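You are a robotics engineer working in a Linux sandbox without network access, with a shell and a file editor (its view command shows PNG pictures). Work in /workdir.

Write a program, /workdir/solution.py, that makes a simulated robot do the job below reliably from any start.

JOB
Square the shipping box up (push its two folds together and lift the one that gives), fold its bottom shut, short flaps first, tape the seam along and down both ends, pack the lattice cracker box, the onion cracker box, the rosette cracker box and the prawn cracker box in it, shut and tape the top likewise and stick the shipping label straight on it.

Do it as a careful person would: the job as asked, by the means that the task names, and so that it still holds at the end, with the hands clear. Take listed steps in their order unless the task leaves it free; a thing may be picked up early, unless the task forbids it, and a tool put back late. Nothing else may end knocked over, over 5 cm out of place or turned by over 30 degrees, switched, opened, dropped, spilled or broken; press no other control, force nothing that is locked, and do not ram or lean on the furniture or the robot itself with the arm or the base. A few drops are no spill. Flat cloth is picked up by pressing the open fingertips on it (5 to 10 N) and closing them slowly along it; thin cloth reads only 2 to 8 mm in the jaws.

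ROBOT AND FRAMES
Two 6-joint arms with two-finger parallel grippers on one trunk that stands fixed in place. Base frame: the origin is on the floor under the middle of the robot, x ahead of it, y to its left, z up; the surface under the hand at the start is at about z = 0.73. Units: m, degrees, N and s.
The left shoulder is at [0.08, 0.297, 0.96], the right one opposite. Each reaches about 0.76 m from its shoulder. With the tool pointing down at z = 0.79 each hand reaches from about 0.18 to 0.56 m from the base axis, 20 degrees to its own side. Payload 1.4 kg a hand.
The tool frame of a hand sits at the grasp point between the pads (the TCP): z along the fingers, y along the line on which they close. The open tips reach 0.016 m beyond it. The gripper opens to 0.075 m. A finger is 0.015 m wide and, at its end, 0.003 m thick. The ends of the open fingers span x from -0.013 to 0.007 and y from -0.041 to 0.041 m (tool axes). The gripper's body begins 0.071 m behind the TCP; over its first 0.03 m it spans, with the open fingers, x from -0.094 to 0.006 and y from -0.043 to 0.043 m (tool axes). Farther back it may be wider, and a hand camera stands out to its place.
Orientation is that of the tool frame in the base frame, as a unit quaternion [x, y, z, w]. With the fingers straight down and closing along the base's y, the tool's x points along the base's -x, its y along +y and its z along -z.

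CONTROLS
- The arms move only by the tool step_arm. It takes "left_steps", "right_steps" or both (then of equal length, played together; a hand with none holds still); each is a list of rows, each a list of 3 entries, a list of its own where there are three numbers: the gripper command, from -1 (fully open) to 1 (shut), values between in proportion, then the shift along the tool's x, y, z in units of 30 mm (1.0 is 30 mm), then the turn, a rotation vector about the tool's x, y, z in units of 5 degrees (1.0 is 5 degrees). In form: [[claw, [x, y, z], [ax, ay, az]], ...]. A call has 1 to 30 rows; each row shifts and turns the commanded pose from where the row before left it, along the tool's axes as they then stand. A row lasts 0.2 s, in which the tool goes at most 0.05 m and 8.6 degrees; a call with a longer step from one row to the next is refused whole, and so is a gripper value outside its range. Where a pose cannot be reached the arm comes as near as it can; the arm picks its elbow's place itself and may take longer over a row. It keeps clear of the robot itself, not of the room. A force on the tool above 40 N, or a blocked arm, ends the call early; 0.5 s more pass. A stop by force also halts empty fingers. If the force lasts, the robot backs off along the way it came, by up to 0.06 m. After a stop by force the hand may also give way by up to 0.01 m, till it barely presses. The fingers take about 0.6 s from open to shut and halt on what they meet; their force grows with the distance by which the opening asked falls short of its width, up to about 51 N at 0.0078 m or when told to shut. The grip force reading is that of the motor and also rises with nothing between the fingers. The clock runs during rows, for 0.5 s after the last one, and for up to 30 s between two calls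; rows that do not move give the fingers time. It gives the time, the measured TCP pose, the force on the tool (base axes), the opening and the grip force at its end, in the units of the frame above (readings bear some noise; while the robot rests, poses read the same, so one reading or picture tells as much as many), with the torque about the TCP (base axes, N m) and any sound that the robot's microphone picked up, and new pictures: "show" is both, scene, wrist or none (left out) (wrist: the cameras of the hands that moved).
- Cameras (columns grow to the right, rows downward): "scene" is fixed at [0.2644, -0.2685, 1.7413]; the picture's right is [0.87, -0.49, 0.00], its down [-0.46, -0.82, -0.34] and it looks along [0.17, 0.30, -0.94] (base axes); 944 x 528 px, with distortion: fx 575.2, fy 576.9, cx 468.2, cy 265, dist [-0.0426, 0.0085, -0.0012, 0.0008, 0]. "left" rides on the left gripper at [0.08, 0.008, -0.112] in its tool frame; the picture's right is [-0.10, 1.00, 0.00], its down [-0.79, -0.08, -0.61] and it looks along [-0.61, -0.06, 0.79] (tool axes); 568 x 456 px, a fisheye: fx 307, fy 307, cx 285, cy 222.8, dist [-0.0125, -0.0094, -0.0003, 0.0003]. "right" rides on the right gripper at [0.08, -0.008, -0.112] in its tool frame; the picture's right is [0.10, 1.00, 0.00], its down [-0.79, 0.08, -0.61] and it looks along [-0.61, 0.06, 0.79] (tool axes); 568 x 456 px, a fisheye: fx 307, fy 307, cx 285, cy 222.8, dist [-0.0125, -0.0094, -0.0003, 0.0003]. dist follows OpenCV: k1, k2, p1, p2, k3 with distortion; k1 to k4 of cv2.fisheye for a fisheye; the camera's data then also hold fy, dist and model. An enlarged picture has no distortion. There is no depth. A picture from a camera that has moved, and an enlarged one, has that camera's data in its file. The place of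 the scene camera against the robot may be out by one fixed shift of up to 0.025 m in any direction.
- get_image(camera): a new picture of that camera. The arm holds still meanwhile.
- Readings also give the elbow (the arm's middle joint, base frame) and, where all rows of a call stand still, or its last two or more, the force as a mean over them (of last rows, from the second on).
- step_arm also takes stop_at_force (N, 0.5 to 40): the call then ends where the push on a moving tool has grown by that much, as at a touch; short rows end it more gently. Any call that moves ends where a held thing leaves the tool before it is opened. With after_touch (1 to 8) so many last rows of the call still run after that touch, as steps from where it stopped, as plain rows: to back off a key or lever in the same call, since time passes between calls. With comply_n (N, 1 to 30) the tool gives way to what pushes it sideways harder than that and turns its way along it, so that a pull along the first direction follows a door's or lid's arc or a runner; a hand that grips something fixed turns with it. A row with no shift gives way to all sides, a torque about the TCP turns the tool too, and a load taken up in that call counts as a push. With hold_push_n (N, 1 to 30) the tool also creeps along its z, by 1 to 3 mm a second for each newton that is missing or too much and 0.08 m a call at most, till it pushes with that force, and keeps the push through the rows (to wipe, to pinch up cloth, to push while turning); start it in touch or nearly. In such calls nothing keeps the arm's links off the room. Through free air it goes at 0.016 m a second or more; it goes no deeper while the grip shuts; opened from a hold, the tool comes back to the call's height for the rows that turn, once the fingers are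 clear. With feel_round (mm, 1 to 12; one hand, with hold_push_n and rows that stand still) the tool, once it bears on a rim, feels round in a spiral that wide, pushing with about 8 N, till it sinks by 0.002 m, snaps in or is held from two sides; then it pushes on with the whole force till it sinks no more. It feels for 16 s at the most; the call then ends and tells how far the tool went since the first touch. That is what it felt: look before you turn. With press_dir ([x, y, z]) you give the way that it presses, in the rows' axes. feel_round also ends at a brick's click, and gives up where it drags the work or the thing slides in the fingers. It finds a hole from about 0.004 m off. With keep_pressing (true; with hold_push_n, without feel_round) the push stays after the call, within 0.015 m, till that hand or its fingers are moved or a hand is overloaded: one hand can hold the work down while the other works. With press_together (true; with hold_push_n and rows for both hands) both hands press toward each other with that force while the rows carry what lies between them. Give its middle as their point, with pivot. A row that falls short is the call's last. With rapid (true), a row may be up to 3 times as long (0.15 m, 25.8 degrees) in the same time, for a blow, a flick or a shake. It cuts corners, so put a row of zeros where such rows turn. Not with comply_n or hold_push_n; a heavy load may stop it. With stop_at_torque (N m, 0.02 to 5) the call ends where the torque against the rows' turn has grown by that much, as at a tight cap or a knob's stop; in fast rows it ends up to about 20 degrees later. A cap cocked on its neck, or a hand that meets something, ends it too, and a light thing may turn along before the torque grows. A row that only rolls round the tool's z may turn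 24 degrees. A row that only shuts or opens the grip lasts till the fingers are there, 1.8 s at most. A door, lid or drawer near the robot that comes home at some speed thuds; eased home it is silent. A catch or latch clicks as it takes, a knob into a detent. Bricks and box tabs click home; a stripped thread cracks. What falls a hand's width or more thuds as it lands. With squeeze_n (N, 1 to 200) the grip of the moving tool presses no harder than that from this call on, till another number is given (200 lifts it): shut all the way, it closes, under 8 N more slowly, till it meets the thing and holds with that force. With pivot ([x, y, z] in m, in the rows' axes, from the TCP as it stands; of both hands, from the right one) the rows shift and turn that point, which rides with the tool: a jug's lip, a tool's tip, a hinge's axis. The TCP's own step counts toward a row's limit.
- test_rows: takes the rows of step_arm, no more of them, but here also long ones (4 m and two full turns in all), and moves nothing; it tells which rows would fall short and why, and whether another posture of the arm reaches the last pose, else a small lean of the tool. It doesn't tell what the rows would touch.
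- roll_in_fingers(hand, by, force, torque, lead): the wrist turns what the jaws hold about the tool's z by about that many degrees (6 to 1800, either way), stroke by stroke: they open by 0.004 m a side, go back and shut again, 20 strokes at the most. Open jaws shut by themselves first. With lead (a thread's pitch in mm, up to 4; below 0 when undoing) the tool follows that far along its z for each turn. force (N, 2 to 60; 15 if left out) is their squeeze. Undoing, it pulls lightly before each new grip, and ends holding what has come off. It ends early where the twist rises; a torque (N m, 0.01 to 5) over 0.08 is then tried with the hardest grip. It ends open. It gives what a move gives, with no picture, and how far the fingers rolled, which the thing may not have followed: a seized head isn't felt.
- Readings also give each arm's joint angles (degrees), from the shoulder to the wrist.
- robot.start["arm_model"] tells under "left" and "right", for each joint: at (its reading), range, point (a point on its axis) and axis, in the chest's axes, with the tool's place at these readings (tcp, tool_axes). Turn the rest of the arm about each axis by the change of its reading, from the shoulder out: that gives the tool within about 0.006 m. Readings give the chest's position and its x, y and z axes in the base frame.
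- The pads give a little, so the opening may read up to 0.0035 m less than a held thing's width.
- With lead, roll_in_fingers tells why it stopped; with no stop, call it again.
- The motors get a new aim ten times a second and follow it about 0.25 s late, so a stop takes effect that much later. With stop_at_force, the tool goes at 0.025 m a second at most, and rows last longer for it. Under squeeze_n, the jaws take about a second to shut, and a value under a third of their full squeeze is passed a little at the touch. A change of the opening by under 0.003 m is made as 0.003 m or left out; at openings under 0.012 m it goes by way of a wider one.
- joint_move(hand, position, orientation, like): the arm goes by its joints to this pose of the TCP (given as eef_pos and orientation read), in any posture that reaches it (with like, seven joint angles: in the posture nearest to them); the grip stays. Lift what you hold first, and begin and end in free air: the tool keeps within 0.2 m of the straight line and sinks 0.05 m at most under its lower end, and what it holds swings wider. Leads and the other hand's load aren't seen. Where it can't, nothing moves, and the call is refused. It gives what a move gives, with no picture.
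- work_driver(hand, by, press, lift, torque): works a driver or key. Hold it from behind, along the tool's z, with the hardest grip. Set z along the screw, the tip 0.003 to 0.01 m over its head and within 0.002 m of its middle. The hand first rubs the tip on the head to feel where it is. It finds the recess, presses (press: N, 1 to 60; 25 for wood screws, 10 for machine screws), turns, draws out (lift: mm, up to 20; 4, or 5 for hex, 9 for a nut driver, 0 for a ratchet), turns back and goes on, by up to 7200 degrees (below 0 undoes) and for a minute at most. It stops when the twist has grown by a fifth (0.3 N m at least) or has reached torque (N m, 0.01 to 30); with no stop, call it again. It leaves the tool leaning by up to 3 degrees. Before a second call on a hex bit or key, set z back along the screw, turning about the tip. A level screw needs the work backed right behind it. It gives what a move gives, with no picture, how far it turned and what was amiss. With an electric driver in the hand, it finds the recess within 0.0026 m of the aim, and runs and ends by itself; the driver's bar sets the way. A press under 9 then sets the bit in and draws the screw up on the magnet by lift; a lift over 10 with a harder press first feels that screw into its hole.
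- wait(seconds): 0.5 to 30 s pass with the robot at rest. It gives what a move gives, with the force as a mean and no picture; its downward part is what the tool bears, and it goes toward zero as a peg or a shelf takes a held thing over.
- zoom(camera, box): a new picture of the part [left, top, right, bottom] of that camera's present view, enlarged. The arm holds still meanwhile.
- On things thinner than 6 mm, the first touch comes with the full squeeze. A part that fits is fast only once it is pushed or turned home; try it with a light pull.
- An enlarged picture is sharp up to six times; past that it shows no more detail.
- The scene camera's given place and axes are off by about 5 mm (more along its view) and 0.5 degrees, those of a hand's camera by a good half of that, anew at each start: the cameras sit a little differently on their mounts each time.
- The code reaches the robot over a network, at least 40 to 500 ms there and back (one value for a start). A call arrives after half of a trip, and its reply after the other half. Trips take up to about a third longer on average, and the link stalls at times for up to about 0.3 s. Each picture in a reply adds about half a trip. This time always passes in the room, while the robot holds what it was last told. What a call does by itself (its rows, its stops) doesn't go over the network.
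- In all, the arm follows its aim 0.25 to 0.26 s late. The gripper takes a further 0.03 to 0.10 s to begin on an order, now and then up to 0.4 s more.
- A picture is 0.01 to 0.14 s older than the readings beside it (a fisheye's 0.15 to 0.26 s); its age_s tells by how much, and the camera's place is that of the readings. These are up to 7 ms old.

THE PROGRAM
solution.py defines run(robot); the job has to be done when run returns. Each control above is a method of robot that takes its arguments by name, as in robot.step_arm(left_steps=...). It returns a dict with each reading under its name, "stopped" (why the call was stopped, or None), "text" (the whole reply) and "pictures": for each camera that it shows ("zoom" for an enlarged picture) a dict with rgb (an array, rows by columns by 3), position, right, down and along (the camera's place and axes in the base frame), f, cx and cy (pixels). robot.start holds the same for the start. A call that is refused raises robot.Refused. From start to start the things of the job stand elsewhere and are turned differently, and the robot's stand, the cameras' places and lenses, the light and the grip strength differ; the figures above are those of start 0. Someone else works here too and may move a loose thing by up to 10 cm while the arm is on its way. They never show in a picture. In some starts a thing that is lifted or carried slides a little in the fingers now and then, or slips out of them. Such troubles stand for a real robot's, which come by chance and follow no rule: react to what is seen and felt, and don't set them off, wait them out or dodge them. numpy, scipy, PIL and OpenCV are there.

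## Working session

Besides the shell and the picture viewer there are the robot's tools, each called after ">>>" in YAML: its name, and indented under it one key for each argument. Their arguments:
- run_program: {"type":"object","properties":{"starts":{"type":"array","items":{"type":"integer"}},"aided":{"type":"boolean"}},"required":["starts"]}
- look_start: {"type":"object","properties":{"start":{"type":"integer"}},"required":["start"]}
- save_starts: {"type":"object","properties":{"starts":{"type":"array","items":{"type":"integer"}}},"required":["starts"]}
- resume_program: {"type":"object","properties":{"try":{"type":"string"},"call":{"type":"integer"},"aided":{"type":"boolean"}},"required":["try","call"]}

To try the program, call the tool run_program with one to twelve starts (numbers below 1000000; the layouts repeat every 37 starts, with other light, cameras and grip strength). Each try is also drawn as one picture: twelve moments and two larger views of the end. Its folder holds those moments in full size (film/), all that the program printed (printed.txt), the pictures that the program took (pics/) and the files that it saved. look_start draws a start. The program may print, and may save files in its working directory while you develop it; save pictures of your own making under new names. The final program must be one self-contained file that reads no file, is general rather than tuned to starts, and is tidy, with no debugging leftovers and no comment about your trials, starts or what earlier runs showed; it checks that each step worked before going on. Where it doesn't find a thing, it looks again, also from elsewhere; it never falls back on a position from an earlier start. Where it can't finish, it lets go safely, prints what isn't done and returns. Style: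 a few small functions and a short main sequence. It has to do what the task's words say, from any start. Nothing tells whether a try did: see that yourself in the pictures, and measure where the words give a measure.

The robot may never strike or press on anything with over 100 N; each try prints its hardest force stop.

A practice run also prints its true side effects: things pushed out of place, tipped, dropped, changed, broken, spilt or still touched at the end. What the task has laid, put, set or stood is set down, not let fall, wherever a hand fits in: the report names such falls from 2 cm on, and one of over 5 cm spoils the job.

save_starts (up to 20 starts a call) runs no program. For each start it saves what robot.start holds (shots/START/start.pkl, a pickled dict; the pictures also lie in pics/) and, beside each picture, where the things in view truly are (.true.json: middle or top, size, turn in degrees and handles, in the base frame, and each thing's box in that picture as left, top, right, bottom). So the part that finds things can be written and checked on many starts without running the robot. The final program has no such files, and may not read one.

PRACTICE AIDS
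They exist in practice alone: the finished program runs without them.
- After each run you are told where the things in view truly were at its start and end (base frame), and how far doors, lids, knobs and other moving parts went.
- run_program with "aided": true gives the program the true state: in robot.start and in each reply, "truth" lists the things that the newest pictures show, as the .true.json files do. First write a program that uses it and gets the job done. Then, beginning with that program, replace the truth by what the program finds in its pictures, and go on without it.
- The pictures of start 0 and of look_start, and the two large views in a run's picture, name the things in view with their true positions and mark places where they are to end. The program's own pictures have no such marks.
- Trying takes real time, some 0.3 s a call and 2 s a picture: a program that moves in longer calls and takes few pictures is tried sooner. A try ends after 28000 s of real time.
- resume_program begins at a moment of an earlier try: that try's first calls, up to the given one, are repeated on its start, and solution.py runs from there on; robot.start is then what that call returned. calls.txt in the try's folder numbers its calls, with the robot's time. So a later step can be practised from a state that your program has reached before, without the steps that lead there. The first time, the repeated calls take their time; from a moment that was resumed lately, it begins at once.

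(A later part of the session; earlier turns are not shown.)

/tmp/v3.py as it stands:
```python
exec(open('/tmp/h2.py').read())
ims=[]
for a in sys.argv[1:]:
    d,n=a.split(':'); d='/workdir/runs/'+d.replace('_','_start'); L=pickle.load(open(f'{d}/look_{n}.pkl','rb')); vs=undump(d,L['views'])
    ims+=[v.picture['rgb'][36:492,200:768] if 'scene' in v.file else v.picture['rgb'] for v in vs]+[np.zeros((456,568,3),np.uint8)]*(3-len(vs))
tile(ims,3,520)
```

```bash
cd /workdir/src && cat h_tape.py i_flip.py j_pack.py k_label.py x_main.py
```

```text
# ---------------------------------------------------------------- taping

class Strip:
    """One strip of tape, rolled up the right end, along the seam and down the left end.

    x and z are where the roller is, with heights counted from the lid as the roller feels it, and y is where it finds the seam.
    """

    def __init__(self, box):
        self.box, self.rig, self.B, (self.left, self.right) = box, box.rig, box.T, box.rig.arms
        lean = np.clip(difference(TAPING_GRIP, self.right.grip)[1], -3, 3)
        self.grip = pose(ROLLER, spin(1, lean)) @ pose(-ROLLER) @ self.right.grip
        self.x = self.y = self.z = 0.

    def roll(self, x, z, tilt, push=(0, 0, 0), y=0., learn=0.5, speed=0.015, lid=None):
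        """Moves the roller, and the left hand if it has a goal on the lid."""
        goals = {self.right: (rolling(x, z, tilt, self.y + y) @ self.grip, np.array(push)), **({self.left: lid} if lid else {})}
        self.rig.go(goals, self.B, learn, touching=[arm for arm in goals if goals[arm][1].any()], speed=speed)
        self.x, _, self.z = place(inverse(self.B) @ self.right.pose, self.right.tip) - LID * Z

    def hover(self, x, z, tilt, y=0.):
        self.rig.settle({self.right: rolling(x, z, tilt, self.y + y) @ self.grip}, self.B, 4, 0.004, 0.7, 0.015)

    def lay(self, way, push, lid=None):
        """Rolls along a way until the tape is heard to run; if it is not, the roller is off the seam and tries either side."""
        self.rig.heard = ""
        for y in (0, 0.011, -0.011, 0.02, -0.02):
            for x, z, tilt in way + way[-1:] * (1 + (y != 0)):
                self.roll(x, z, tilt, push, y, lid=lid)
                if "rip" in self.rig.heard:
                    self.y += 0.8 * y
                    return
        raise Trouble("the tape does not run")

    def up_right_end(self):
        self.hover(0.085, 0.025, LEAD, -0.055)
        self.roll(0.085, 0.008, LEAD, -4 * Z, -0.055, speed=0.006)
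        self.B = raised(self.B, self.z - 0.012)
        self.roll(0.1, 0.03, LEAD, y=-0.04)
        self.hover(0.14, 0.02, LEAD)
        self.hover(0.14, -0.048, LEAD)
        self.lay([(0.122, -0.054, LEAD), (0.122, -0.04, LEAD)], -4.5 * X)
        self.roll(0.122, -0.027, LEAD, -4.5 * X)
        if self.z < -0.02:
            self.lay([(0.122, -0.008, LEAD)], -4.5 * X)
        edge = self.x
        self.roll(edge + 0.016, -0.01, LEAD)
        self.roll(edge + 0.016, 0.024, LEAD)
        self.hover(edge - 0.021, 0.022, LEAD)
        self.lay([(edge - 0.021, 0.012, 0), (edge - 0.038, 0.012, 0)], -7 * Z)

    def along_seam(self):
        """The left hand gives up the seam once the tape holds it, and then keeps the box from sliding."""
        box, rig, left = self.box, self.rig, self.left
        for x in (0.06, 0.037, 0.012):
            self.lay([(x, 0.012, 0)], -7 * Z)
        lift_off(box, left, (-0.04, 0.08, 0.06))
        box.scene.transit(left, box.T @ backed(on_lid(0.04), 0.03), 0)
        for x, tilt in ((-0.015, 15), (-0.045, 32), (-0.075, 48)):
            self.lay([(x, 0.012, tilt)], -7 * Z)
        rig.settle({left: on_lid(0.025)}, box.T)
        rig.go({left: (on_lid(0.002), -14 * Z)}, box.T, 0.5, touching=[left], speed=0.008)
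        self.roll(-0.09, 0.012, 50, -6 * Z)
        self.B = raised(self.B, self.z - 0.012)
        for x in np.arange(-0.1, -0.16, -0.01):
            self.roll(x, 0.012, 50, -6 * Z, learn=0.2)
            if self.z < 0.004:
                break
        self.hover(self.x - 0.008, -0.012, 50)

    def down_left_end(self):
        """Ends by tipping the gun until its blade parts the tape."""
        lid = (on_lid(0.002), -14 * Z - 3 * X)
        self.roll(self.x + 0.012, -0.012, 50, 4.5 * X, lid=lid)
        if self.z > -0.02:
            self.lay([(self.x, -0.031, 50)], 4.5 * X, lid)
        self.rig.heard = ""
        for z in (-0.047, -0.056):
            if "rip" not in self.rig.heard:
                self.roll(self.x, z, 50, 4.5 * X, lid=lid)
        for tilt in (42, 33, 25):
            if "snap" not in self.rig.heard.split("rip")[-1]:
                self.roll(self.x, -0.05, tilt, 4 * X)
        self.roll(self.x - 0.035, -0.05, 35, lid=(on_lid(0.002), -8 * Z))


def take_gun(box):
    """Takes the gun up and brings it over the box; one that sits badly in the hand is set down and taken anew."""
    scene, right = box.scene, box.rig.right
    for _ in range(8):
        if readiness(scene, "gun")[1] < 3:
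            clear_away(scene, "gun")
        elif take(scene, right, "gun", GUN_GRIP):
            regard_gun(scene)
            scene.transit(right, box.T @ rolling(0.1, 0.06, LEAD, -0.05) @ TAPING_GRIP, speed=0.025)
            if still_held(scene, right, "gun"):
                if regard_gun(scene) and apart(right.grip, TAPING_GRIP) < 0.035:
                    return
                put(scene, right, "gun", scene.aside["gun"])
    raise Trouble("the tape gun could not be taken up")


def tape_seam(box):
    """Lays a strip on the seam that the left hand holds shut."""
    scene, rig, (left, right) = box.scene, box.rig, box.rig.arms
    take_gun(box)
    strip = Strip(box)
    try:
        strip.up_right_end()
        strip.along_seam()
        strip.down_left_end()
    finally:
        T = shifted(inverse(box.T) @ right.pose, 0.015 * np.sign(strip.x) * (strip.z < 0) * X)
        rig.go({right: [T, raised(T, 0.05 - strip.z)]}, box.T, speed=0.015)
    lift_off(box, left, (-0.03, 0.03, 0.05))
    scene.watch(left, box.T)
    put(scene, right, "gun", scene.aside["gun"])
    scene.watch(right, box.T)
    box.look(0.03, 1, 3, unlikely=[dict(upper=np.array([90, 90, 53, 53.]))])
    check(box.upper.min() > 80, "the tape does not hold the seam")
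    box.taped = True


# ---------------------------------------------------------------- turning over

TURNED = pose((-0.024, 0, UPRIGHT - STANDING))
ON_END = pose((-0.03, 0, -0.017), spin(1, -90))


def turning_station(box):
    goals = [(arm, shifted(clamps(arm.side)[[0, 3, 7]], gap * arm.side * Y)) for arm in box.rig.arms for gap in (-0.015, 0.03)]
    return Station(box.scene, STANDING, (0.42, -0.12, -15), range(-18, 19, 6), goals, grid((-0.17, 0, 0.15), (-0.08, 0, 0.08), [0]))


def roll_over(box):
    """Lifts the box between two fingertips, rolls it over its right end and sets it down on its bottom."""
    scene, rig = box.scene, box.rig
    slide(box, turning_station(box), LID_POINTS)
    ways = {}
    for arm in rig.arms:
        T = clamps(arm.side)
        score = [arm.ease(box.T, goal, scene.blocks("box"), 0, TABLE) for goal in ((T, -9 * arm.side * Y), shifted(T[[0, -1]], 0.03 * arm.side * Y))]
        ways[arm] = T[:, np.vstack(score).min(0).argmax()]

    def hands(stage, gap=0., force=0.):
        return {arm: (shifted(way[stage], gap * arm.side * Y), -force * arm.side * Y) for arm, way in ways.items()}

    for _ in range(3):
        for arm, (T, _) in hands(0, 0.035).items():
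            scene.transit(arm, box.T @ T, 0)
        if box.look(0.015, 1, 1) < 0.02:
            break
    rig.settle(hands(0, 0.015), box.T)
    rig.go(hands(0, 0, 3), box.T, 0.6, touching=rig.arms, speed=0.008)
    for stage in range(8):
        rig.go(hands(stage, 0, 9), box.T, 0.6, touching=rig.arms, speed=0.012, turn=5)
        if length(rig.left.pose[:3, 3] - rig.right.pose[:3, 3]) < 0.17:
            break
    rig.go(hands(stage), box.T, speed=0.01)
    rig.go(hands(stage, 0.035), box.T, speed=0.015)
    others = [dict(BOTTOM_UP, T=box.T), dict(T=box.T @ ON_END)]
    others += [dict(T=level(spot_of(box.T) + (0, 0, turn), 0) @ RESTS[2]) for turn in (0, 180)]
    vars(box).update(TOP_UP, T=box.T @ TURNED)
    for arm in rig.arms:
        scene.watch(arm, box.T)
    box.look(0.03, 1, 2, others)


def turn_over(box):
    """Ends with the box carried by a flap, which also rights it if it lies, to where it is packed."""
    if box.empty:
        roll_over(box)
    check(not box.empty, "the box did not turn over")
    goal, blocks = packing_station(box).best()[0], box.scene.blocks("box")

    def ease(plan):
        T, arm, wall = plan
        return arm.ease(np.array([blend(T, goal, share) for share in (0, 0.5, 1)]), flap_grip(arm.side, 0, wall), blocks).min()

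    box.T, arm, wall = max(itertools.product([box.T] + [box.T @ HALF_TURN] * (not box.packed), box.rig.arms, (-1, 1)), key=ease)
    box.take(arm, wall, lambda side, angle: flap_grip(side, angle, wall))
    box.carry(goal, 0.03 if box.lying else 0.006)
    box.leave(arm)
    box.scene.watch(box.rig.right, goal)
    box.look(0.02, 1)


# ---------------------------------------------------------------- packing

SLOTS = ((1, -0.027), (-1, -0.027), (1, 0.011), (-1, 0.011))


def packing_station(box):
    left, right = box.rig.arms
    goals = [(right, flap_grip(-1)), (right, raised(flap_grip(-1), 0.03)), (left, in_box(0.045, 0, 0.178))]
    goals += [(left, in_box(0.058, 0.045 * side, z, 9 * side)) for side in (1, -1) for z in (-0.027, 0.08)]
    return Station(box.scene, UPRIGHT, (0.44, -0.02, -80), range(-14, 36, 7), goals)


def when_packing(box):
    """The scene as it will be with the box standing ready for the cracker boxes."""
    scene = copy.copy(box.scene)
    scene.at = dict(scene.at)
    Box(scene, packing_station(box).best(LOOSE)[0], 90)
    return scene


def awkward(scene):
    """The cracker boxes that are left when the left hand has taken all that it can, one after the other."""
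    for name in CRACKERS * 3:
        if name in scene.at and readiness(scene, name)[1] > 1:
            del scene.at[name]
    return [name for name in CRACKERS if name in scene.at]


def stow(box, name, side, z):
    """Lets the cracker box in the left hand down along a long wall at the right end; returns whether it got there."""
    scene, rig, left = box.scene, box.rig, box.rig.left

    def go(x, y, height, lean=0, tries=1, **options):
        rig.settle({left: in_box(x, side * y, height, side * lean)}, box.T, tries, **options)

    for _ in range(3):
        scene.transit(left, box.T @ in_box(0.045, 0, 0.178), speed=0.025)
        if not still_held(scene, left, name):
            return False
        if box.look(0.015, 1, 3) < 0.02:
            break
    go(0.045, 0, 0.135, tries=2)
    go(0.058, 0, 0.13, tries=2, tolerance=0.003)
    go(0.058, 0.02, z + 0.075, 8, learn=0.3)
    go(0.058, 0.046, z + 0.05, 10, 2, slack=0.025)
    go(0.058, 0.044, z + 0.012, 8, 2, slack=0.025)
    go(0.058, 0.042, z - 0.003, 6, learn=0.3, speed=0.007)
    left.carry(None)
    rig.grip(left, 0.063)
    rig.go({left: [in_box(0.058, 0.04 * side, z + 0.04, 8 * side), in_box(0.055, 0.02 * side, 0.09), in_box(0.05, 0, 0.175)]}, box.T, speed=0.02)
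    return True


def pack(box):
    scene, left = box.scene, box.rig.left
    for _ in range(20):
        waiting = [name for name in CRACKERS if name not in box.packed]
        if not waiting:
            scene.watch(left, box.T)
            return box.look(0.015, 1, 3)
        grip, score, name = max(((*readiness(scene, name), name) for name in waiting), key=lambda choice: choice[1])
        if score < 1:
            clear_away(scene, handiest(scene, waiting))
        elif take(scene, left, name, grip) and stow(box, name, *SLOTS[len(box.packed)]):
            box.packed.append(name)
    raise Trouble("the %s cracker box could not be packed" % waiting[0])


# ---------------------------------------------------------------- the label

LABEL_Y = 0.027


def laying(roll):
    """The hand's poses that lay the hanging label on the box, and that back away from it."""
    return np.array([pose((x, LABEL_Y, 0.049 + z), flat_hand(pitch, roll)) for x, z, pitch in (
        (-0.03, 0.085, 72), (-0.032, 0.065, 74), (-0.043, 0.045, 78), (-0.052, 0.025, 80), (-0.056, 0.014, 80),
        (-0.085, 0.014, 80), (-0.1, 0.03, 72))])


def on_label(x, z):
    return tip_at((x, LABEL_Y, 0.049 + z), down(90, 40), STRAIGHT_EDGE)


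def label_in(scene, T, reach):
    """Looks for the label about a frame; returns its spot in that frame, if it shows."""
    fit = Fit(lambda x: moved(T @ level(x, 0), sheet(0, 0, 0.057, 0.038)), ["label"], np.zeros(3), (reach, reach, 500 * reach),
              scene.views(T[:3, 3]), reach, 0.008)
    return fit.x if fit.share > 0.55 else None


def take_label(box):
    """Pinches the end of the label that stands out from its feeder and peels it off."""
    scene, rig, (left, right) = box.scene, box.rig, box.rig.arms
    scene.watch(right, box.T)
    for _ in range(4):
        pitch, roll = grid((72, 64), (1, -1)).T
        grips = pose((-0.057, 0, 0.004), flat_hand(pitch, roll))
        ease = [left.ease(scene.at["label"], T, scene.blocks("label"), 0.03) for T in (grips, shifted(grips, -0.05 * X), raised(grips, 0.1))]
        left.grip = grip = grips[(np.minimum(np.min(ease, 0), 8) + roll).argmax()]
        scene.transit(left, scene.at["label"] @ shifted(grip, (-0.05, 0, 0.01)), 0.03)
        if scene.recheck("label") > 0.02:
            continue
        L = scene.at["label"]
        rig.settle({left: shifted(grip, -0.04 * X)}, L, 3, 0.002)
        rig.settle({left: grip}, L, 3, 0.002)
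        rig.grip(left, 0, 4, squeeze_n=200)
        rig.go({left: [shifted(grip, d) for d in ((0, 0, 0.01), (0.005, 0, 0.025), (0.01, 0, 0.05), (0, 0, 0.1))]}, L, 0.3, speed=0.006)
        left.carry([[0, 0, 0.06, 0.05]], name="label")
        scene.transit(left, box.T @ raised(laying(np.sign(grip[2, 1]))[0], 0.02), speed=0.02)
        if label_in(scene, L, 0.006) is None:
            return
        left.carry(None)
    raise Trouble("the label did not come off its feeder")


def stick_label(box):
    scene, rig, (left, right) = box.scene, box.rig, box.rig.arms
    way = laying(np.sign(left.grip[2, 1]))
    for _ in range(3):
        scene.transit(left, box.T @ raised(way[0], 0.02), speed=0.02)
        if box.look(0.015, 1, 1) < 0.02:
            break
    B = box.T
    left.carry(None)
    for T in way[:5]:
        rig.settle({left: T}, B, tolerance=0.003)
    scene.transit(right, B @ on_label(0.025, 0.05), 0.03)
    rig.settle({right: on_label(0.025, 0.02)}, B)
    rig.go({right: (on_label(0.025, 0), -8 * Z)}, B, 0.5, touching=[right], speed=0.008)
    rig.grip(left, 0.012)
    rig.go({left: list(way[5:])}, B, 0.3, speed=0.006)
    scene.park(left)
    for x in (0.04, 0, -0.04):
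        rig.go({right: (on_label(x, 0), -7 * Z)}, B, 0.5, touching=[right], speed=0.008)
    rig.go({right: [right.pose, raised(right.pose, 0.05)]}, speed=0.015)
    scene.watch(right, B)


def check_label(box):
    box.look(0.015, 1, 1)
    spot = label_in(box.scene, box.T @ pose((0, LABEL_Y, LID)), 0.015)
    check(spot is not None and abs(spot[2]) < 8, "the label does not lie straight on the box")


# ---------------------------------------------------------------- the job

def make_room(box):
    """Moves the things that are in the way of the work, or that the left hand cannot reach."""
    scene, rig = box.scene, box.rig
    stations = [opening_station(box), standing_station(box), turning_station(box), packing_station(box)]
    stations += [short_flap_station(box, arm) for arm in rig.arms] + [taping_station(box, z) for z in (STANDING, UPRIGHT)]
    for _ in range(4):
        if readiness(scene, "gun")[1] < 3:
            clear_away(scene, "gun")
    for station in stations:
        ideal, best = station.best(LOOSE)
        hindering = LOOSE if station.best()[1] < min(7, best - 2) else ()
        for name in sorted(hindering, key=lambda name: -length((scene.at[name] - ideal)[:3, 3])):
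            others = tuple(other for other in hindering if other != name)
            hindering = others if station.best(others)[1] >= min(7, best - 2) else hindering
        for name in hindering:
            clear_away(scene, name, when_packing(box))
    done = []
    while names := [name for name in awkward(when_packing(box)) if name not in done]:
        done.append(handiest(scene, names))
        clear_away(scene, done[-1], when_packing(box))


def tidy_up(box):
    """Puts the gun back, as near to where it lay as there is room."""
    scene, home = box.scene, box.scene.home["gun"]

    def nearness(frames):
        return -100 * length(place(frames, GUN_OUTLINE) - place(home, GUN_OUTLINE)).mean(-1)

    scene.park(box.rig.left)
    frames = level(spot_of(home) + GUN_STEPS, home[2, 3])
    frames = frames[scene.room(frames, GUN_OUTLINE[3:], ("gun",), 0) > 2]
    frames = frames[handle_reach(scene, frames) > 3]
    frames = frames[np.argsort(-nearness(frames))[:20]]
    for _ in range(3):
        if len(frames) and nearness(scene.at["gun"]) < nearness(frames[0]) - 2.5:
            move(scene, "gun", frames, nearness(frames))
    scene.park(box.rig.right)


def recover(box):
    """Frees both hands, and looks at the box and at what has been dropped."""
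    scene, rig = box.scene, box.rig
    for arm in rig.arms:
        if arm.holds:
            rig.go({arm: [arm.pose, raised(arm.pose, 0.05)]}, speed=0.015)
        else:
            box.leave(arm)
    for arm in rig.arms:
        if arm.holds in LOOSE:
            put(scene, arm, arm.holds, scene.aside[arm.holds])
        scene.watch(arm, box.T, None if arm.holds else OPEN)
    box.locate()
    for name in LOOSE:
        if name not in scene.at and name not in box.packed:
            scene.seek(name)


CLOSING = (fold_short_flaps, fold_long_flaps, tape_seam)
STEPS = (make_room, unfold, stand_up, *CLOSING, turn_over, pack, *CLOSING, take_label, stick_label, tidy_up, check_label)


def due(box, number):
    """The number of the step to go on with, by the look of the box, after this one has failed."""
    if STEPS[number] not in (unfold, stand_up, *CLOSING):
        return number - (STEPS[number] is pack)
    if box.lying:
        return STEPS.index(unfold if box.shear < 12 else stand_up)
    first = STEPS.index(fold_short_flaps, 0 if box.empty else STEPS.index(pack))
    return first + int(box.upper[[LEFT, RIGHT]].min() > 78 and box.shear > 75)


def work(box, number=0):
    """Does the steps from this one on, and returns those that are left undone."""
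    setbacks = 0
    while number < len(STEPS) and setbacks < 8:
        if succeeds(STEPS[number], box):
            number += 1
        elif any(succeeds(recover, box) for _ in range(3)):
            number, setbacks = due(box, number), setbacks + 1
        else:
            break
    return STEPS[number:]


def run(robot):
    scene, undone = Scene(Rig(robot)), STEPS
    if any(succeeds(Scene.survey, scene) for _ in range(2)):
        undone = work(Box(scene, scene.at.pop("flat") @ LYING, 2))
    if undone:
        print("Not done:", ", ".join(step.__name__.replace("_", " ") for step in undone))
```

```bash
cd /workdir && cat src/y_dev.py src/z_main.py | cut -c1-220; python3 /tmp/v3.py 133_41:37
```

```text
MOST = 4
import sys, builtins, pickle, time as _time, traceback, io, glob, re
np.set_printoptions(precision=3, suppress=True, linewidth=220)
_log = open("log.txt", "w")
def log(*a, **k):
    builtins.print(*a, **k, file=_log); _log.flush()
TRUTH = {}
def print(*a): log('\n', now(), *a, end='')
class Spy:
    def __init__(s, robot):
        s.r, s.start, s.Refused, s.t = robot, robot.start, robot.Refused, 0; s.note(robot.start); SPY[:] = [s]
    def note(s, r):
        for t in r.get("truth", []): TRUTH[t["name"]] = dict(t, when=s.r._n)
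        s.t = r.get("time", s.t); s.last = r if "left_contact_force" in r else getattr(s, "last", None)
        if r.get("stopped"): log(" STOP", s.r._n - 1, r["stopped"][8:(400 if "TEXT" in TRACE else 70)], end="")
        if r.get("heard") and not MUTE: log(" <%s>" % re.sub("[^a-z]+", " ", str(r["heard"])).strip()[:24], end="")
        for l in r["text"].split("\n"):
            if "out of reach" in l: log(" SHORT", s.r._n - 1, l[:1], l if "TEXT" in TRACE else l[l.find("("):][:90].replace("the ", ""), end="")
        return r
    def __getattr__(s, name):
        return lambda **k: s.note(getattr(s.r, name)(**k))
SPY = []
def now(): return "#%d" % (SPY[0].r._n - 1)
def fresh(name):
    t = TRUTH.get(name); return t if t and t["when"] >= SPY[0].r._n - 3 else None
def true_spot(name):
    if name == "flat":
        i = TRUTH.get("shipping box inside"); return i and np.r_[(np.array(i["top"]) + 0.08 * toward(i["yaw"]) + 0.045 * toward(i["yaw"] + 90))[:2], i["yaw"]]
    t = TRUTH.get(dict(label="shipping label", gun="red tape gun").get(name, name + " cracker box"))
    if not t: return None
    if name == "gun": return np.r_[(np.array(t["centre"]) + spin(2, t["yaw"]) @ [-0.0934, -0.017, 0])[:2], t["yaw"]]
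    return np.r_[t["centre"][:2], t["yaw"] + 90 * (name == "label")]
def off(name, T):
    t = true_spot(name)
    if t is None: return sp(T) if name != "leaflet" else ""
    d = spot_of(T) - t; return "%.0f,%.0f/%.0f" % (d[0] * 1000, d[1] * 1000, wrapped(d[2]))
def ints(v): return ",".join("-" if x is None else "%.0f" % x for x in v)
def sp(T): s = spot_of(T); return "(%.3f,%.3f,%.0f)" % tuple(s)
def true_box(empty=True):
    """true frame in the bottom-up convention (or top-up), shear, upper angles"""
    w = [t["now"] if n != "back" else 180 - t["now"] for n in ("left", "right", "back") for t in [fresh("shipping box %s wall" % n)] if t]
    sh = w[0] if w else 90; F = carton(sh); P, Q, ang = [], [], [None] * 4
    for k, n in enumerate(("left", "right", "front", "back")):
        t = fresh("shipping box %s wall" % n) or (n == "front" and fresh("shipping box"))
        if t: P.append(F[3 * k, 0]); Q.append(t["centre"])
        for j, end in ((1, "bottom"), (2, "top")):
            t = fresh("shipping box %s %s flap" % (n, end))
            if t:
                P.append(F[3 * k + j, 0] - F[3 * k + j, 2]); Q.append(t["pivot"])
                if (j == 1) == empty: ang[k if empty or k > 1 else 1 - k] = t["now"]
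    if len(P) < 3 or np.linalg.svd(P - np.mean(P, 0))[1][1] < 0.01: return None, sh, ang
    P, Q = np.array(P), np.array(Q); R = Rotation.align_vectors(Q - Q.mean(0), P - P.mean(0))[0].as_matrix()
    T = pose(Q.mean(0) - R @ P.mean(0), R)
    return (T, sh, ang) if empty else (T @ pose(R=spin(1, 180)), 180 - sh, ang)
def box_truth(box, ref=None):
    T, sh, ang = true_box(box.empty); out = "T%.0f[%s]" % (sh, ints(ang))
    if T is None: return out
    if ref is None: d = difference(box.T, T); return out + " e%s/%.0f" % (ints(d[3:] * 1000), d[2])
    D = inverse(ref) @ T; return out + " @%s/%s" % (ints(D[:3, 3] * 1000), ints(difference(D, pose())[:3])) + (" P%s th%.0f" % (" ".join(ints(place(inverse(T) @ a.pose, a.tip) * 1000) for a in box.rig.arms), np.degrees(n
TRACE = set(); _go = Rig.go
def go(s, goals, within=pose(), *a, **k):
    st = [f for f in traceback.extract_stack() if f.name not in ("go", "settle", "<listcomp>", "roll", "hover")][-1:]; st = [f for f in st if f.name in TRACE]
    if not st: return _go(s, goals, within, *a, **k)
    e = _go(s, goals, within, *a, **dict(k, show="scene")); out = ""
    for arm, way in goals.items():
        T = goal_in(within, way[-1] if isinstance(way, list) else way)[0]; R = within[:3, :3]
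        out += " %s%s f%s" % (arm.name[0], ints((place(arm.pose, arm.tip) - place(T, arm.tip)) @ R * 1000), ints(np.array(SPY[0].last[arm.name + "_contact_force"]) @ R))
    if len(s.right.held) > 2: out += gun_truth(s.right, within)
    log("\n ", now(), "L%d" % st[-1].lineno, out, box_truth(BOX[0], within), end=""); return e
def gun_truth(arm, B):
    t = fresh("red tape gun"); G = arm.pose @ inverse(arm.grip); out = " R%s" % ints(place(inverse(B) @ G, ROLLER) * 1000 - 1000 * LID * Z)
    if t and t["when"] == SPY[0].r._n:
        out += " G%s %s" % (ints((np.array(t["centre"]) - place(G, np.array([0.0934, 0.017, 0]))) @ B[:3, :3] * 1000), {k: v for k, v in t.items() if k not in ("name", "centre", "size", "when")} if "RAW" in TRACE else ""
    return out
Rig.go = go; BOX = []
class _P(pickle.Pickler):
    def persistent_id(s, o):
        if isinstance(o, Spy): return "robot"
        if isinstance(o, type) and globals().get(o.__name__) is o: return o.__name__
def _make(cls): return cls.__new__(cls)
def save(scene, tag, name):
    objs = dict(scene=scene, rig=scene.rig, left=scene.rig.left, right=scene.rig.right, box=scene.box)
    def enc(v):
        for k, o in objs.items():
            if o is not None and v is o: return "@" + k
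        return type(v)(map(enc, v)) if isinstance(v, (tuple, list)) else v
    n = SPY[0].r._n - 1
    pickle.dump(dict({k: {a: enc(v) for a, v in vars(o).items() if a != "robot"} for k, o in objs.items() if o}, t=SPY[0].t), open(f"state_{tag}.pkl", "wb"))
    log(f"\n== {tag} {name} #{n} t={SPY[0].t:.0f}", end="")
def restore(robot, data):
    objs = {k: _make(c) for k, c in dict(scene=Scene, rig=Rig, left=Arm, right=Arm, box=Box).items() if k in data}
    def dec(v):
        return objs[v[1:]] if isinstance(v, str) and v[:1] == "@" else type(v)(map(dec, v)) if isinstance(v, (tuple, list)) else v
    for k, o in objs.items(): vars(o).update({a: dec(v) for a, v in data[k].items()})
    objs["scene"].form = {n: THINGS[n] if n == "gun" else f for n, f in objs["scene"].form.items()}
    for k, d in (("box", dict(taped=RESUME[1] % 50 > 5, packed=list(CRACKERS) * (RESUME[1] % 50 > 7))), ("left", dict(holds=None, adrift=None)), ("right", dict(holds=None, adrift=None))):
        for a, v in d.items(): vars(objs[k]).setdefault(a, v)
    for k in ("left", "right"): objs[k].folded = Arm(k, objs[k].side).folded
    objs["rig"].robot = Spy(robot); return objs["scene"]
_find = Scene.find
def find(s, name, views, spots=None):
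    before = dict(s.at); ok = _find(s, name, views, spots); log("", name[:3], ok and off(name, s.at[name]), end=";"); FINDS.append(0)
    pickle.dump(dict(name=name, at=before, after=s.at.get(name), ok=ok, spots=None if spots is None else np.float16(spots), true=true_spot(name), views=dumped(views)), open("find_%s_%d.pkl" % (now()[1:], len(FINDS)), "wb
    return ok
FINDS = []
def dumped(views): return [(v.T, v.spread, np.packbits(v.free > 0.5), v.tag) for v in views]
Scene.find = find
_Fit = Fit.__init__
def _init(s, *a, **k): _Fit(s, *a, **k); LAST[:] = [s]
LAST = []; Fit.__init__ = _init
_look = Box.look; _fit = Box.fit; SH = []
def fit(s, views, *a): r = _fit(s, views, *a); SH.append((r, views, LAST[0])); return r
def tcp_shifts(rig, fit):
    out = ""
    for v, n in zip(fit.views, fit.nudges):
        for a in rig.arms:
            if v.tag[1] == a.name: p = place(inverse(a.mount), 0 * X); out += " %s%s" % (a.name[0], ints((place(nudged(v.T, n), p) - place(v.T, p)) * 1000))
    return out
Box.fit = fit
def look(s, *a, **k):
    guess = copy.copy(s); name = traceback.extract_stack()[-2].name; ok = False; SH.clear()
    try: d = _look(s, *a, **k); ok = True; return d
    finally:
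        log("\n", now(), name[:9], sp(s.T), "mv%.0f" % (length(s.T[:3, 3] - guess.T[:3, 3]) * 1000), "%.0f[%s]" % (s.shear, ints(s.upper)), "/".join("%.0f" % (100 * r[0]) for r in SH[:13]), box_truth(s) + tcp_shifts(s.ri
        pickle.dump(dict(T=guess.T, shear=guess.shear, upper=guess.upper, lower=guess.lower, a=a, k=k, truth={n: t for n in TRUTH for t in [fresh(n)] if t},
                         views=dumped(SH[0][1])), open("look_%s.pkl" % now()[1:], "wb"))
Box.look = look
_view = Scene.view
def view(s, arm=None, *a, **k):
    v = _view(s, arm, *a, **k); name = arm.name if arm else "scene"; v.tag = (int(v.picture["rgb"][::7, ::7].sum()), name, s.tone.get(name, 0.)); return v
_send = Rig.send
def send(s, ways, options):
    stopped = _send(s, ways, options); row = int(re.search(r"row (\d+)", stopped).group(1)) - 1 if stopped and "row" in stopped else -1
    for arm, way in ways.items():
        d = difference(way[min(row, len(way) - 1)], arm.reading)
        if length(d[3:]) > 0.11 or stopped: log(" [%s gap%.0f/%.0f q%s f%.0f]" % (arm.name[0], length(d[3:]) * 1000, length(d[:3]), ints(arm.ik(way[min(row, len(way) - 1)]) - arm.ik(arm.reading)), length(np.array(SPY[0].
    return stopped
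Rig.send = send
_jump = Rig.jump
def jump(s, arm, T):
    before, t = [a.reading for a in s.arms], SPY[0].t; _jump(s, arm, T)
    log(" JUMP%s" % arm.name[0], "moved", *["%.0f" % (1000 * apart(a.reading, b)) for a, b in zip(s.arms, before)], "%.1fs" % (SPY[0].t - t), end="")
Rig.jump = jump
Scene.view = view
_best = Station.best
def best(s, *a, **k):
    T, score = _best(s, *a, **k)
    if traceback.extract_stack()[-2].name != "make_room": log(" spot", sp(T), "%.0f" % score, end="")
    return T, score
Station.best = best
_take, _put = take, put
def take(scene, arm, name, grip):
    log("\n", now(), "take", arm.name[0], name[:3], "%.0f" % slanted(scene, arm, name, scene.at[name], grip[None])[1][0], end=""); r = _take(scene, arm, name, grip); log(" w%.0f" % (arm.width * 1000), r, end=""); return 
def put(scene, arm, name, T):
    log("\n", now(), "put", name[:3], sp(T), end=""); return _put(scene, arm, name, T)
_regard = regard_gun
def regard_gun(scene):
    r = _regard(scene); d = difference(scene.rig.right.grip, TAPING_GRIP); log(" inhand %.0f %s %.0f" % (d[1], ints(d[3:] * 1000), 100 * LAST[0].share), end=""); return r
_roll = Strip.roll
def roll(s, *a, **k):
    n = len(s.rig.heard); MUTE[:] = [1]; r = _roll(s, *a, **k); MUTE.clear(); h = "".join(w[0].upper() for w in re.findall("rip|snap|thud", s.rig.heard[n:]))
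    y = place(inverse(s.B) @ s.right.pose, s.right.tip)[1]
    log(" %.0f,%.0f%s%s" % (s.x * 1000, s.z * 1000, "y%.0f" % (y * 1000) if abs(y) > 0.005 else "", h), end=""); return r
Strip.roll = roll; MUTE = []
_label_in = label_in
def label_in(scene, T, reach):
    r = _label_in(scene, T, reach); t = fresh("shipping label"); log("\n", now(), "label_in", r, "%.2f" % LAST[0].share, t and (ints(place(inverse(T), np.array(t["centre"])) * 1000), "%.0f" % wrapped(t["yaw"] + 90 - head

class Enough(BaseException): pass
SEEN = []
def succeeds(action, subject):
    subject.rig.stops = 0
    if BOX:
        f = sys._getframe(1); f = f if "number" in f.f_locals else f.f_back
        n = f.f_locals["number"]; tag = n + 50 * (action is recover)
        save(subject.scene, tag + 100 * SEEN.count(tag), action.__name__); SEEN.append(tag)
        if n > LAST_STEP or sum(t >= 50 for t in SEEN) > MOST: raise Enough
    try: action(subject)
    except Trouble as e:
        log("\n", now(), "Trouble:", e, *["%s" % f.name for f in traceback.extract_tb(e.__traceback__)[1:4]], end=""); return False
    return True
def run(robot):
    try:
        if RESUME:
            states = [pickle.load(open(f, "rb")) for r in RESUME[0].split(",") for f in glob.glob("/workdir/runs/%s_start*/state_%d.pkl" % (r, RESUME[1]))]
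            scene = restore(robot, min(states, key=lambda d: sum(length(d[h]["reading"][:3, 3] - robot.start[h + "_eef_pos"]) for h in ("left", "right")) + abs(d["t"] - robot.start["time"]) * 1e-4)); number = RESUME[1] %
        else:
            scene = Scene(Rig(Spy(robot))); check(any(succeeds(Scene.survey, scene) for _ in range(2)), "no survey"); log("\n", *[n[:3] + " " + off(n, T) + ";" for n, T in scene.at.items()], end="")
            Box(scene, scene.at.pop("flat") @ LYING, 2); number = 0
        BOX[:] = [scene.box]
        if number >= 50: scene.rig.stops = 0; recover(scene.box); number = due(scene.box, number - 50)
        log("\n== 99", "DONE" if not work(scene.box, number) else "UNDONE", now(), end="")
    except Enough: pass
    except Exception as e:
        log("\n", now(), "EXC", repr(e), *["%s:%d" % (f.name, f.lineno) for f in traceback.extract_tb(e.__traceback__)[1:]]); scene.view()
    log()
```

```bash
cd /workdir && cat src/c_vision.py
```

```text
# ---------------------------------------------------------------- seeing
# A model is an array of faces, each (middle, half side, half side), and the colour that each face has.

def ramp(v, zero, one):
    return np.clip((v - zero) / (one - zero), 0, 1)


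COLOURS = dict(  # of a = ln(red / green), b = ln(green / blue) and v = ln(brightness), each less the table's
    card=lambda a, b, v: ramp(a + 0.5 * b, 0.1, 0.2) * ramp(b, -0.02, 0.06),
    table=lambda a, b, v: ramp(abs(a), 0.12, 0.08) * ramp(b - a, -0.035, -0.01) * ramp(b, 0.25, 0.15) * ramp(v, -0.9, -0.6),
    beyond=lambda a, b, v: 1 - COLOURS["table"](a, b, v),
    paper=lambda a, b, v: ramp(b - a, -0.04, -0.07) * ramp(abs(a + 0.035), 0.085, 0.05) * ramp(v, -0.8, -0.6),
    label=lambda a, b, v: COLOURS["paper"](a, b, v) * ramp(v, -0.55, -0.35),
    feeder=lambda a, b, v: np.maximum(COLOURS["dark"](a, b, v), COLOURS["paper"](a, b, 0) * ramp(v, -0.35, -0.55)),
    band=lambda a, b, v: ramp(b - a, -0.03, -0.07) * ramp(abs(a - 0.11), 0.24, 0.17) * ramp(abs(b), 0.16, 0.09) * ramp(v, -1, -0.7),
    lattice=lambda a, b, v: ramp(a, 0.28, 0.42) * ramp(b - 0.3 * a, 0, 0.1),
    onion=lambda a, b, v: ramp(b - a, 0.15, 0.35) * ramp(a, -0.04, -0.14),
    rosette=lambda a, b, v: ramp(a - b, 0.25, 0.45) * ramp(b + 0.25 * a, 0, -0.07),
    prawn=lambda a, b, v: ramp(-a - b, 0.32, 0.52) * ramp(b, -0.1, -0.25),
    red=lambda a, b, v: ramp(a - np.maximum(1.5 * b, -2 * b), 0.2, 0.4),
    roll=lambda a, b, v: ramp(a + b, 0.35, 0.55) * ramp(b - 0.5 * a, 0, 0.1),
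    dark=lambda a, b, v: ramp(v, -0.7, -1) * ramp(np.hypot(a, b), 0.3, 0.22))


def camera_pose(picture):
    u, _, v = np.linalg.svd(np.array([picture["right"], picture["down"], picture["along"]]).T)
    return pose(picture["position"], u @ v)


class View:
    """A picture, its camera's pose, how uncertain that is, and which pixels the robot leaves free."""

    def __init__(self, picture, T, spread, tone=0.):
        self.picture, self.T, self.spread = picture, T, np.repeat(spread, 3)
        logs = np.log(cv2.GaussianBlur(picture["rgb"].astype(np.float32), (0, 0), 1.1) + 4)
        self.tones = np.stack([logs[..., 0] - logs[..., 1], logs[..., 1] - logs[..., 2], logs.mean(-1)], -1) - np.float32(tone)
        self.size = np.array(logs.shape[1::-1])
        self.free = np.ones(logs.shape[:2], np.float32)

    def pixels(self, P):
        """Where points, given in the camera's frame, show in the picture."""
        p = self.picture
        k = p.get("dist", np.zeros(5))
        if p.get("model") == "fisheye":
            r = length(P[:, :2]) + 1e-12
            t = np.minimum(np.arctan2(r, P[:, 2]), 1.5)
            xy = P[:, :2] * (t * np.polyval(np.r_[k[::-1], 1], t * t) / r)[:, None]
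        else:
            xy = np.clip(P[:, :2] / np.maximum(P[:, 2:], 1e-3), -1.6, 1.6)
            r = (xy * xy).sum(1, keepdims=True)
            xy = xy * (1 + k[0] * r + k[1] * r * r + 2 * xy @ [[k[3]], [k[2]]]) + r * [k[3], k[2]]
        return xy * [p["f"], p.get("fy", p["f"])] + [p["cx"], p["cy"]]

    def hide(self, points):
        P = place(inverse(self.T), points)
        P = P[P[:, 2] > 0.1 * length(P)]
        if len(P) > 2:
            cv2.fillConvexPoly(self.free, cv2.convexHull(self.pixels(P).astype(np.int32)), 0)

    def without(self, blocks):
        """A copy in which these blocks count as hidden."""
        view = copy.copy(self)
        view.free = self.free.copy()
        for T, half in blocks:
            view.hide(place(T, grid(*[np.linspace(-1, 1, 4)] * 3) * half))
        return view

    def covered(self, blocks, colour, point):
        """The area, as far off as the point, on which blocks cover this colour, less that on which they cover others."""
        inside = (self.free - self.without(blocks).free) * self.usable([colour])
        return (inside * (2 * self.colour(colour) - 1)).sum() * (length(point - self.T[:3, 3]) / self.picture["f"]) ** 2

    def shows(self, P):
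        """The share of the points that fall on free pixels."""
        uv = self.pixels(place(inverse(self.T), P))
        u, v = uv[((uv > 0) & (uv < self.size)).all(1)].astype(int).T
        return self.free[v, u].sum() / len(P)

    def hide_arm(self, arm, own):
        """Marks what an arm covers; of the camera's own arm, the gripper and the rim of the lens."""
        centres, radii = arm.spheres()
        parts = [range(18), (18, 19, 22, 23), (20, 21), (24, 25, 26), range(26, 31)] * (not own) + [range(31, len(radii))]
        ball = unit(grid(*[(-1, 1e-3, 1)] * 3))
        for part in map(list, parts):
            self.hide((centres[part, None] + (radii[part, None, None] + 0.012 * (not own)) * ball).reshape(-1, 3))
        if own:
            gap = arm.width / 2
            hulls = [[(x, side * y, z) for back, z, thick in ((-0.015, 0.018, 0.006), (-0.055, -0.025, 0.014), (-0.094, -0.07, 0.03))
                      for x in (0.009, back) for y in (gap - 0.003, gap + thick)] for side in (1, -1)]
            for P in map(np.array, hulls + [grid((0.008, -0.094), (-0.05, 0.05), (-0.069, -0.11))]):
                self.hide(place(self.T @ inverse(arm.mount), ((2 * P[:, None] + P) / 3).reshape(-1, 3)))
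            v, u = np.indices(self.free.shape)
            self.free *= np.hypot(u - self.picture["cx"], v - self.picture["cy"]) < 295

    def colour(self, name):
        return COLOURS[name](*np.moveaxis(self.tones, -1, 0)).astype(np.float32)

    def usable(self, colours):
        """Dark pixels count as hidden by the robot unless something dark is sought."""
        return self.free if "feeder" in colours else self.free * (1 - self.colour("dark"))

    def layers(self, colours):
        return [self.colour(name) for name in colours] + [self.tones[..., 2].copy(), self.usable(colours)]


def moved(T, faces):
    out = faces @ T[:3, :3].T
    out[:, 0] += T[:3, 3]
    return out


def first_hit(faces, rays):
    """For each ray from the origin, the face that it meets first, or -1."""
    k = np.linalg.inv(faces.transpose(0, 2, 1) + 1e-9 * EYE) @ rays.T
    inside = (np.abs(k[:, 1:]) < k[:, :1]).all(1)
    return np.where(inside.any(0), np.where(inside, k[:, 0], 0).argmax(0), -1)


def border(faces, step):
    """Points round each face: its number, the weights of its three rows, and the row that runs along there."""
    rows = []
    for (k, face), i, side in itertools.product(enumerate(faces), (1, 2), (-1, 1)):
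        n = int(np.clip(2 * length(face[i]) / step, 2, 24))
        along = np.c_[(np.arange(n) + 0.5) / n * 2 - 1, np.full(n, side)]
        rows.append(np.c_[np.full(n, k), np.ones(n), np.roll(along, i - 1, 1), np.full(n, i)])
    rows = np.vstack(rows)
    return rows[:, 0].astype(int), rows[:, 1:4], rows[:, 4].astype(int)


class Edges:
    """The borders of a model that one view shows, and how their pixels move with the model's parameters."""

    def __init__(self, view, shapes, step, colour, spacing):
        faces = shapes[0]
        k, weights, row = border(faces, spacing)
        P, along = np.einsum("ni,nij->nj", weights, faces[k]), unit(faces[k, row])
        inward = unit(np.cross(P, along))
        inward *= 0.0015 * np.sign(((faces[k, 0] - P) * inward).sum(1, keepdims=True))
        uv = view.pixels(P)
        seen = (first_hit(faces, P + inward) == k) & (P[:, 2] > 0.02) & ((uv > 2) & (uv < view.size - 3)).all(1)
        k, weights, P, along, inward, uv = (v[seen] for v in (k, weights, P, along, inward, uv))
        behind = first_hit(faces, P - inward)
        self.view, self.uv, self.face, self.colour = view, uv, k, colour[k]
        self.outline = (behind < 0) | (colour[behind] != colour[k])
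        normal = unit((view.pixels(P + 1e-3 * along) - uv)[:, ::-1] * [1, -1] + 1e-12)
        across = ((view.pixels(P + inward) - uv) * normal).sum(1)
        self.normal, self.scale = normal * np.sign(across)[:, None], np.abs(across) / 0.0015 + 1
        self.motion = np.stack([(view.pixels(np.einsum("ni,nij->nj", weights, s[k])) - uv) / step for s in shapes[1:]], -1)
        self.slope = np.einsum("ni,nip->np", self.normal, self.motion)

    def strength(self, uv, layers, gap):
        """How much the pixels uv look like these borders."""
        def sample(p):
            p = np.clip(p, 0, self.view.size - 1).astype(np.float32)
            values = np.array([cv2.remap(layer, p, None, cv2.INTER_LINEAR) for layer in layers])
            return np.take_along_axis(values, self.colour[None, None], 0)[0], values[-2], values[-1]

        (inside, light, free), (outside, shade, free_too) = sample(uv + gap * self.normal), sample(uv - gap * self.normal)
        crease = 0.4 * inside * np.minimum(np.abs(light - shade) / 0.15, 1)
        return np.minimum(free, free_too) * np.where(self.outline, inside - outside, crease)


class Fit:
    """Fits shape(x), an array of faces, to views, starting at most reach off.

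    Leaves x, the nudges of the cameras, the covariance of both, how many points of the outline were found,
    and their share of those that should have been.
    """

    def __init__(self, shape, colours, guess, spread, views, reach=0.02, spacing=0.012):
        self.shape, self.views, self.spacing, self.n = shape, views, spacing, len(guess)
        names = sorted(set(colours))
        self.colour = np.array([names.index(name) for name in colours])
        self.guess = np.r_[guess, np.zeros(6 * len(views))]
        self.spread = np.concatenate([spread] + [view.spread for view in views])
        self.state, self.information = np.zeros(len(self.guess)), np.eye(len(self.guess))
        self.layers = {view: view.layers(names) for view in views}
        while reach > 0.002:
            self.scatter(reach)
            reach *= 0.55
        for window in (0.005, 0.004, 0.003, 0.002):
            self.polish(window)
        values = self.guess + self.state * self.spread
        self.x, self.nudges = values[:self.n], values[self.n:].reshape(-1, 6)
        self.covariance = np.linalg.inv(self.information) * np.outer(self.spread, self.spread)

    def edges(self):
        values = self.guess + self.spread * (self.state + 1e-3 * np.eye(len(self.state) + 1, len(self.state), -1))
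        shapes = [self.shape(v[:self.n]) for v in values[:self.n + 1]]
        found = []
        for i, view in enumerate(self.views):
            own = self.n + 6 * i + np.arange(6)
            eyes = [inverse(nudged(view.T, values[j, own])) for j in np.r_[0, own + 1]]
            edge = Edges(view, [moved(eyes[0], s) for s in shapes] + [moved(eye, shapes[0]) for eye in eyes[1:]],
                         1e-3, self.colour, self.spacing)
            columns = np.eye(len(self.state))[np.r_[np.arange(self.n), own]]
            edge.motion, edge.slope = edge.motion @ columns, edge.slope @ columns
            found += [edge] * (len(edge.uv) > 3)
        return found

    def scatter(self, reach):
        """Tries random changes of about this size on blurred pictures and keeps the best."""
        edges = self.edges()
        if not edges:
            return
        slope = np.vstack([e.slope / e.scale[:, None] for e in edges])
        stiffness, modes = np.linalg.eigh(slope.T @ slope / len(slope) * 4 / reach ** 2)
        modes = modes / np.sqrt(1 + np.abs(stiffness)) * (stiffness > 0.05)
        gaps = [max(1.2, 0.3 * reach * np.median(e.scale)) for e in edges]
        blurred = [[cv2.GaussianBlur(m, (0, 0), 0.7 * gap) for m in self.layers[e.view]] for e, gap in zip(edges, gaps)]
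        best = np.zeros(len(self.state))
        for size in (1, 0.6, 0.35):
            tries = best + size * RANDOM.normal(size=(300, len(best))) @ modes.T * (np.arange(300) > 0)[:, None]
            score = sum(e.strength(e.uv + np.moveaxis(e.motion @ tries.T, -1, 0), layers, gap).sum(1)
                        for e, layers, gap in zip(edges, blurred, gaps))
            best = tries[np.argsort(0.004 * len(slope) * ((self.state + tries) ** 2).sum(1) - score)[:8]].mean(0)
        self.state += best

    def polish(self, window):
        """Pulls each border point to the strongest edge beside it, by weighted least squares."""
        self.information, pull = np.eye(len(self.state)), -self.state
        self.hits, self.sought = np.zeros((2, len(self.colour)))
        for e in self.edges():
            offsets = np.linspace(-1, 1, 25)[:, None] * np.maximum(window * e.scale, 2)
            strength = e.strength(e.uv + offsets[..., None] * e.normal, self.layers[e.view], 1.5)
            peak = np.maximum(strength - 0.7 * strength.max(0), 0) + 1e-9
            offset, noise = (peak * offsets).sum(0) / peak.sum(0), 0.7 + 0.001 * e.scale
            weight = np.maximum(strength.max(0), 0) / (1 + (offset / noise / 1.5) ** 2) / noise ** 2 / 3
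            self.information += e.slope.T @ (weight[:, None] * e.slope)
            pull = pull + e.slope.T @ (weight * offset)
            u, v = np.clip(e.uv + np.array([[[-3]], [[3]]]) * e.normal, 0, e.view.size - 1).astype(int).T
            counts = e.outline & (self.layers[e.view][-1][v, u].min(1) > 0.5)
            np.add.at(self.sought, e.face, counts)
            np.add.at(self.hits, e.face, counts & (strength.max(0) > 0.3))
        self.state += np.linalg.solve(self.information, pull)
        self.share = self.hits.sum() / (self.sought.sum() + 5)


def search(views, model, z, spots, penalty=0.4, samples=150):
    """Yields spots at which the model's colours, seen from above, match the views, the best first."""
    faces, colours = model
    area, eye, cell, corner = length(np.cross(faces[:, 1], faces[:, 2])), np.array([-0.1, 0.01, 2]), 0.004, np.array([-0.3, -1.2])
    k = RANDOM.choice(len(faces), 3000, p=area / area.sum())
    P = np.einsum("ni,nij->nj", np.c_[np.ones(len(k)), RANDOM.uniform(-1, 1, (len(k), 2))], faces[k])
    top = np.flatnonzero(first_hit(moved(pose(-eye), faces), P - eye) == k)[:samples]
    groups, maps = [(colours[face], round(height / 0.03)) for face, height in zip(k[top], P[top, 2])], []
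    cells = grid(np.arange(1.5, 400, 4), np.arange(1.5, 500, 4), [0]) * cell + [*corner, z]
    for group in sorted(set(groups)):
        Q, match = P[top][[g == group for g in groups]], 0
        for view in views:
            uv = view.pixels(place(inverse(view.T), cells + Q[:, 2].mean() * Z)).astype(np.float32).reshape(100, 125, 2)
            evidence = ((1 + penalty) * view.colour(group[0]) - penalty) * view.usable(colours)
            match = match + cv2.remap(evidence, cv2.resize(uv, (500, 400)), None, cv2.INTER_LINEAR)
        maps.append((Q[:, :2], cv2.GaussianBlur(np.clip(match, -penalty, 1), (0, 0), 1.0)))

    def score(spots):
        total = 0
        for Q, match in maps:
            ij = np.round((spin(2, spots[:, 2])[:, :2, :2] @ Q.T + (spots[:, :2] - corner)[..., None]) / cell).astype(int)
            total = total + match[np.clip(ij[:, 0], 0, 399), np.clip(ij[:, 1], 0, 499)].sum(1)
        return total

    scores = np.concatenate([score(part) for part in np.array_split(spots, 20)])
    while scores.max() > -samples:
        spot = spots[scores.argmax()]
        scores[(length(spots[:, :2] - spot[:2]) < 0.05) & (abs(wrapped(spots[:, 2] - spot[2])) < 40)] = -samples
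        near = spot + grid(*[np.linspace(-1, 1, 7)] * 3) * [0.015, 0.015, 12]
        yield near[score(near).argmax()]


# ---------------------------------------------------------------- the things' shapes

def brick(half, centre=(0, 0, 0)):
    H = np.diag(half)
    return np.array([[s * H[i] + centre, H[i - 1], H[i - 2]] for i in range(3) for s in (1, -1)])


def sheet(x, y, half_x, half_y, z=0.):
    return np.array([[(x, y, z), half_x * X, half_y * Y]])


def disc(centre, radius):
    return np.array([[centre + 1e-8 * a * Z, radius * toward(a), 0.176 * radius * toward(a + 90)] for a in range(0, 180, 20)])


def model(*parts):
    return np.vstack([faces for faces, _ in parts]), [colour for faces, colour in parts for _ in faces]


def carton(shear=90, upper=(0, 0, 0, 0), lower=(0, 0, 0, 0)):
    """The box's faces: for the left, right, near and far wall in turn, the wall, its upper and its lower flap."""
    across, faces = toward(shear), []
    walls = ((-0.111 * X, -across, 0.081, 0.047), (0.111 * X, across, 0.081, 0.047),
             (-0.081 * across, X, 0.111, 0.051), (0.081 * across, -X, 0.111, 0.051))
    for (middle, run, half, hinge), *angles in zip(walls, upper, lower):
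        faces.append([middle, half * run, hinge * Z])
        for end, (along, inward, _) in zip((Z, -Z), toward(angles)):
            out = 0.04 * (along * end + inward * np.cross(Z, run))
            faces.append([middle + hinge * end + out, (half - 0.003) * run, out])
    return np.array(faces)


def cracker_model(colour):
    return model((np.delete(brick((0.0425, 0.027, 0.019)), 4, 0), colour), (sheet(0, -0.0065, 0.0425, 0.0205, 0.019), colour),
                 (sheet(0, 0.0205, 0.0425, 0.0065, 0.019), "band"))


def rim(x, y):
    return np.vstack([sheet(s * x, 0, 0.03, y) for s in (1, -1)] + [sheet(0, s * y, x, 0.03) for s in (1, -1)])


CRACKERS = ("lattice", "onion", "rosette", "prawn")
HUB, ROLLER = np.array([0.1245, 0.026, 0]), np.array([0.229, -0.034, 0])
DRUM = np.array([[HUB + 0.051 * toward(a), 0.0137 * toward(a + 90), 0.025 * Z] for a in range(0, 360, 30)])
TAPE = np.array([[(0.194, 0.006, 0), (0.025, -0.045, 0), 0.024 * Z]])
LEAF = 0.149 * spin(1, 27)[:, 2]
LYING, HALF_TURN = pose(R=spin(0, 90)), pose(R=spin(2, 180))
GUN_OUTLINE = np.vstack([grid((-0.06, 0, 0.06), [0], [0]), HUB + 0.055 * toward(np.arange(0, 360, 45)), ROLLER + [0.015, 0, 0]])
CRACKER_OUTLINE = grid((-0.043, 0, 0.043), (-0.027, 0.027), [0])
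TABLE_TOP = np.array([0.362, 0.603, 1])
TABLE_RIM = model((rim(0.33, 0.57), "table"), (rim(0.39, 0.63), "beyond"))
THINGS = dict(  # model, height of its frame, and the middle and half sizes of the room that it takes
    table=(model((sheet(0, 0, 0.362, 0.603), "table")), TABLE, (0, 0, -0.02), (0.36, 0.6, 0.02)),
    leaflet=(model(([[LEAF, 0.21 * Y, LEAF]], "paper")), TABLE, (0.1, 0, 0.13), (0.105, 0.215, 0.14)),
    flat=(model((moved(LYING, carton(2)), "card")), 0.7365, (0, 0, 0), (0.192, 0.13, 0.006)),
    label=(model((sheet(0, 0, 0.057, 0.038), "label"), (brick((0.055, 0.06, 0.037), (0.03, 0, -0.038)), "feeder")),
           0.805, (0.015, 0, -0.037), (0.073, 0.061, 0.038)),
    gun=(model((brick((0.064, 0.01, 0.0135), 0.002 * Z), "red"), (TAPE, "roll"), (disc(HUB + 0.026 * Z, 0.035), "red"),
               (disc(HUB + 0.025 * Z, 0.051), "roll"), (DRUM, "roll")), 0.759, (0.09, 0.012, 0), (0.156, 0.066, 0.03)),
    **{name: (cracker_model(name), 0.749, (0, 0, 0), (0.0425, 0.027, 0.019)) for name in CRACKERS})
FALLEN = {name: [(model((brick(half), name)), TABLE + half[2], (0, 0, 0), half)
                 for half in ((0.0425, 0.027, 0.019), (0.0425, 0.019, 0.027), (0.019, 0.027, 0.0425))] for name in CRACKERS}
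```

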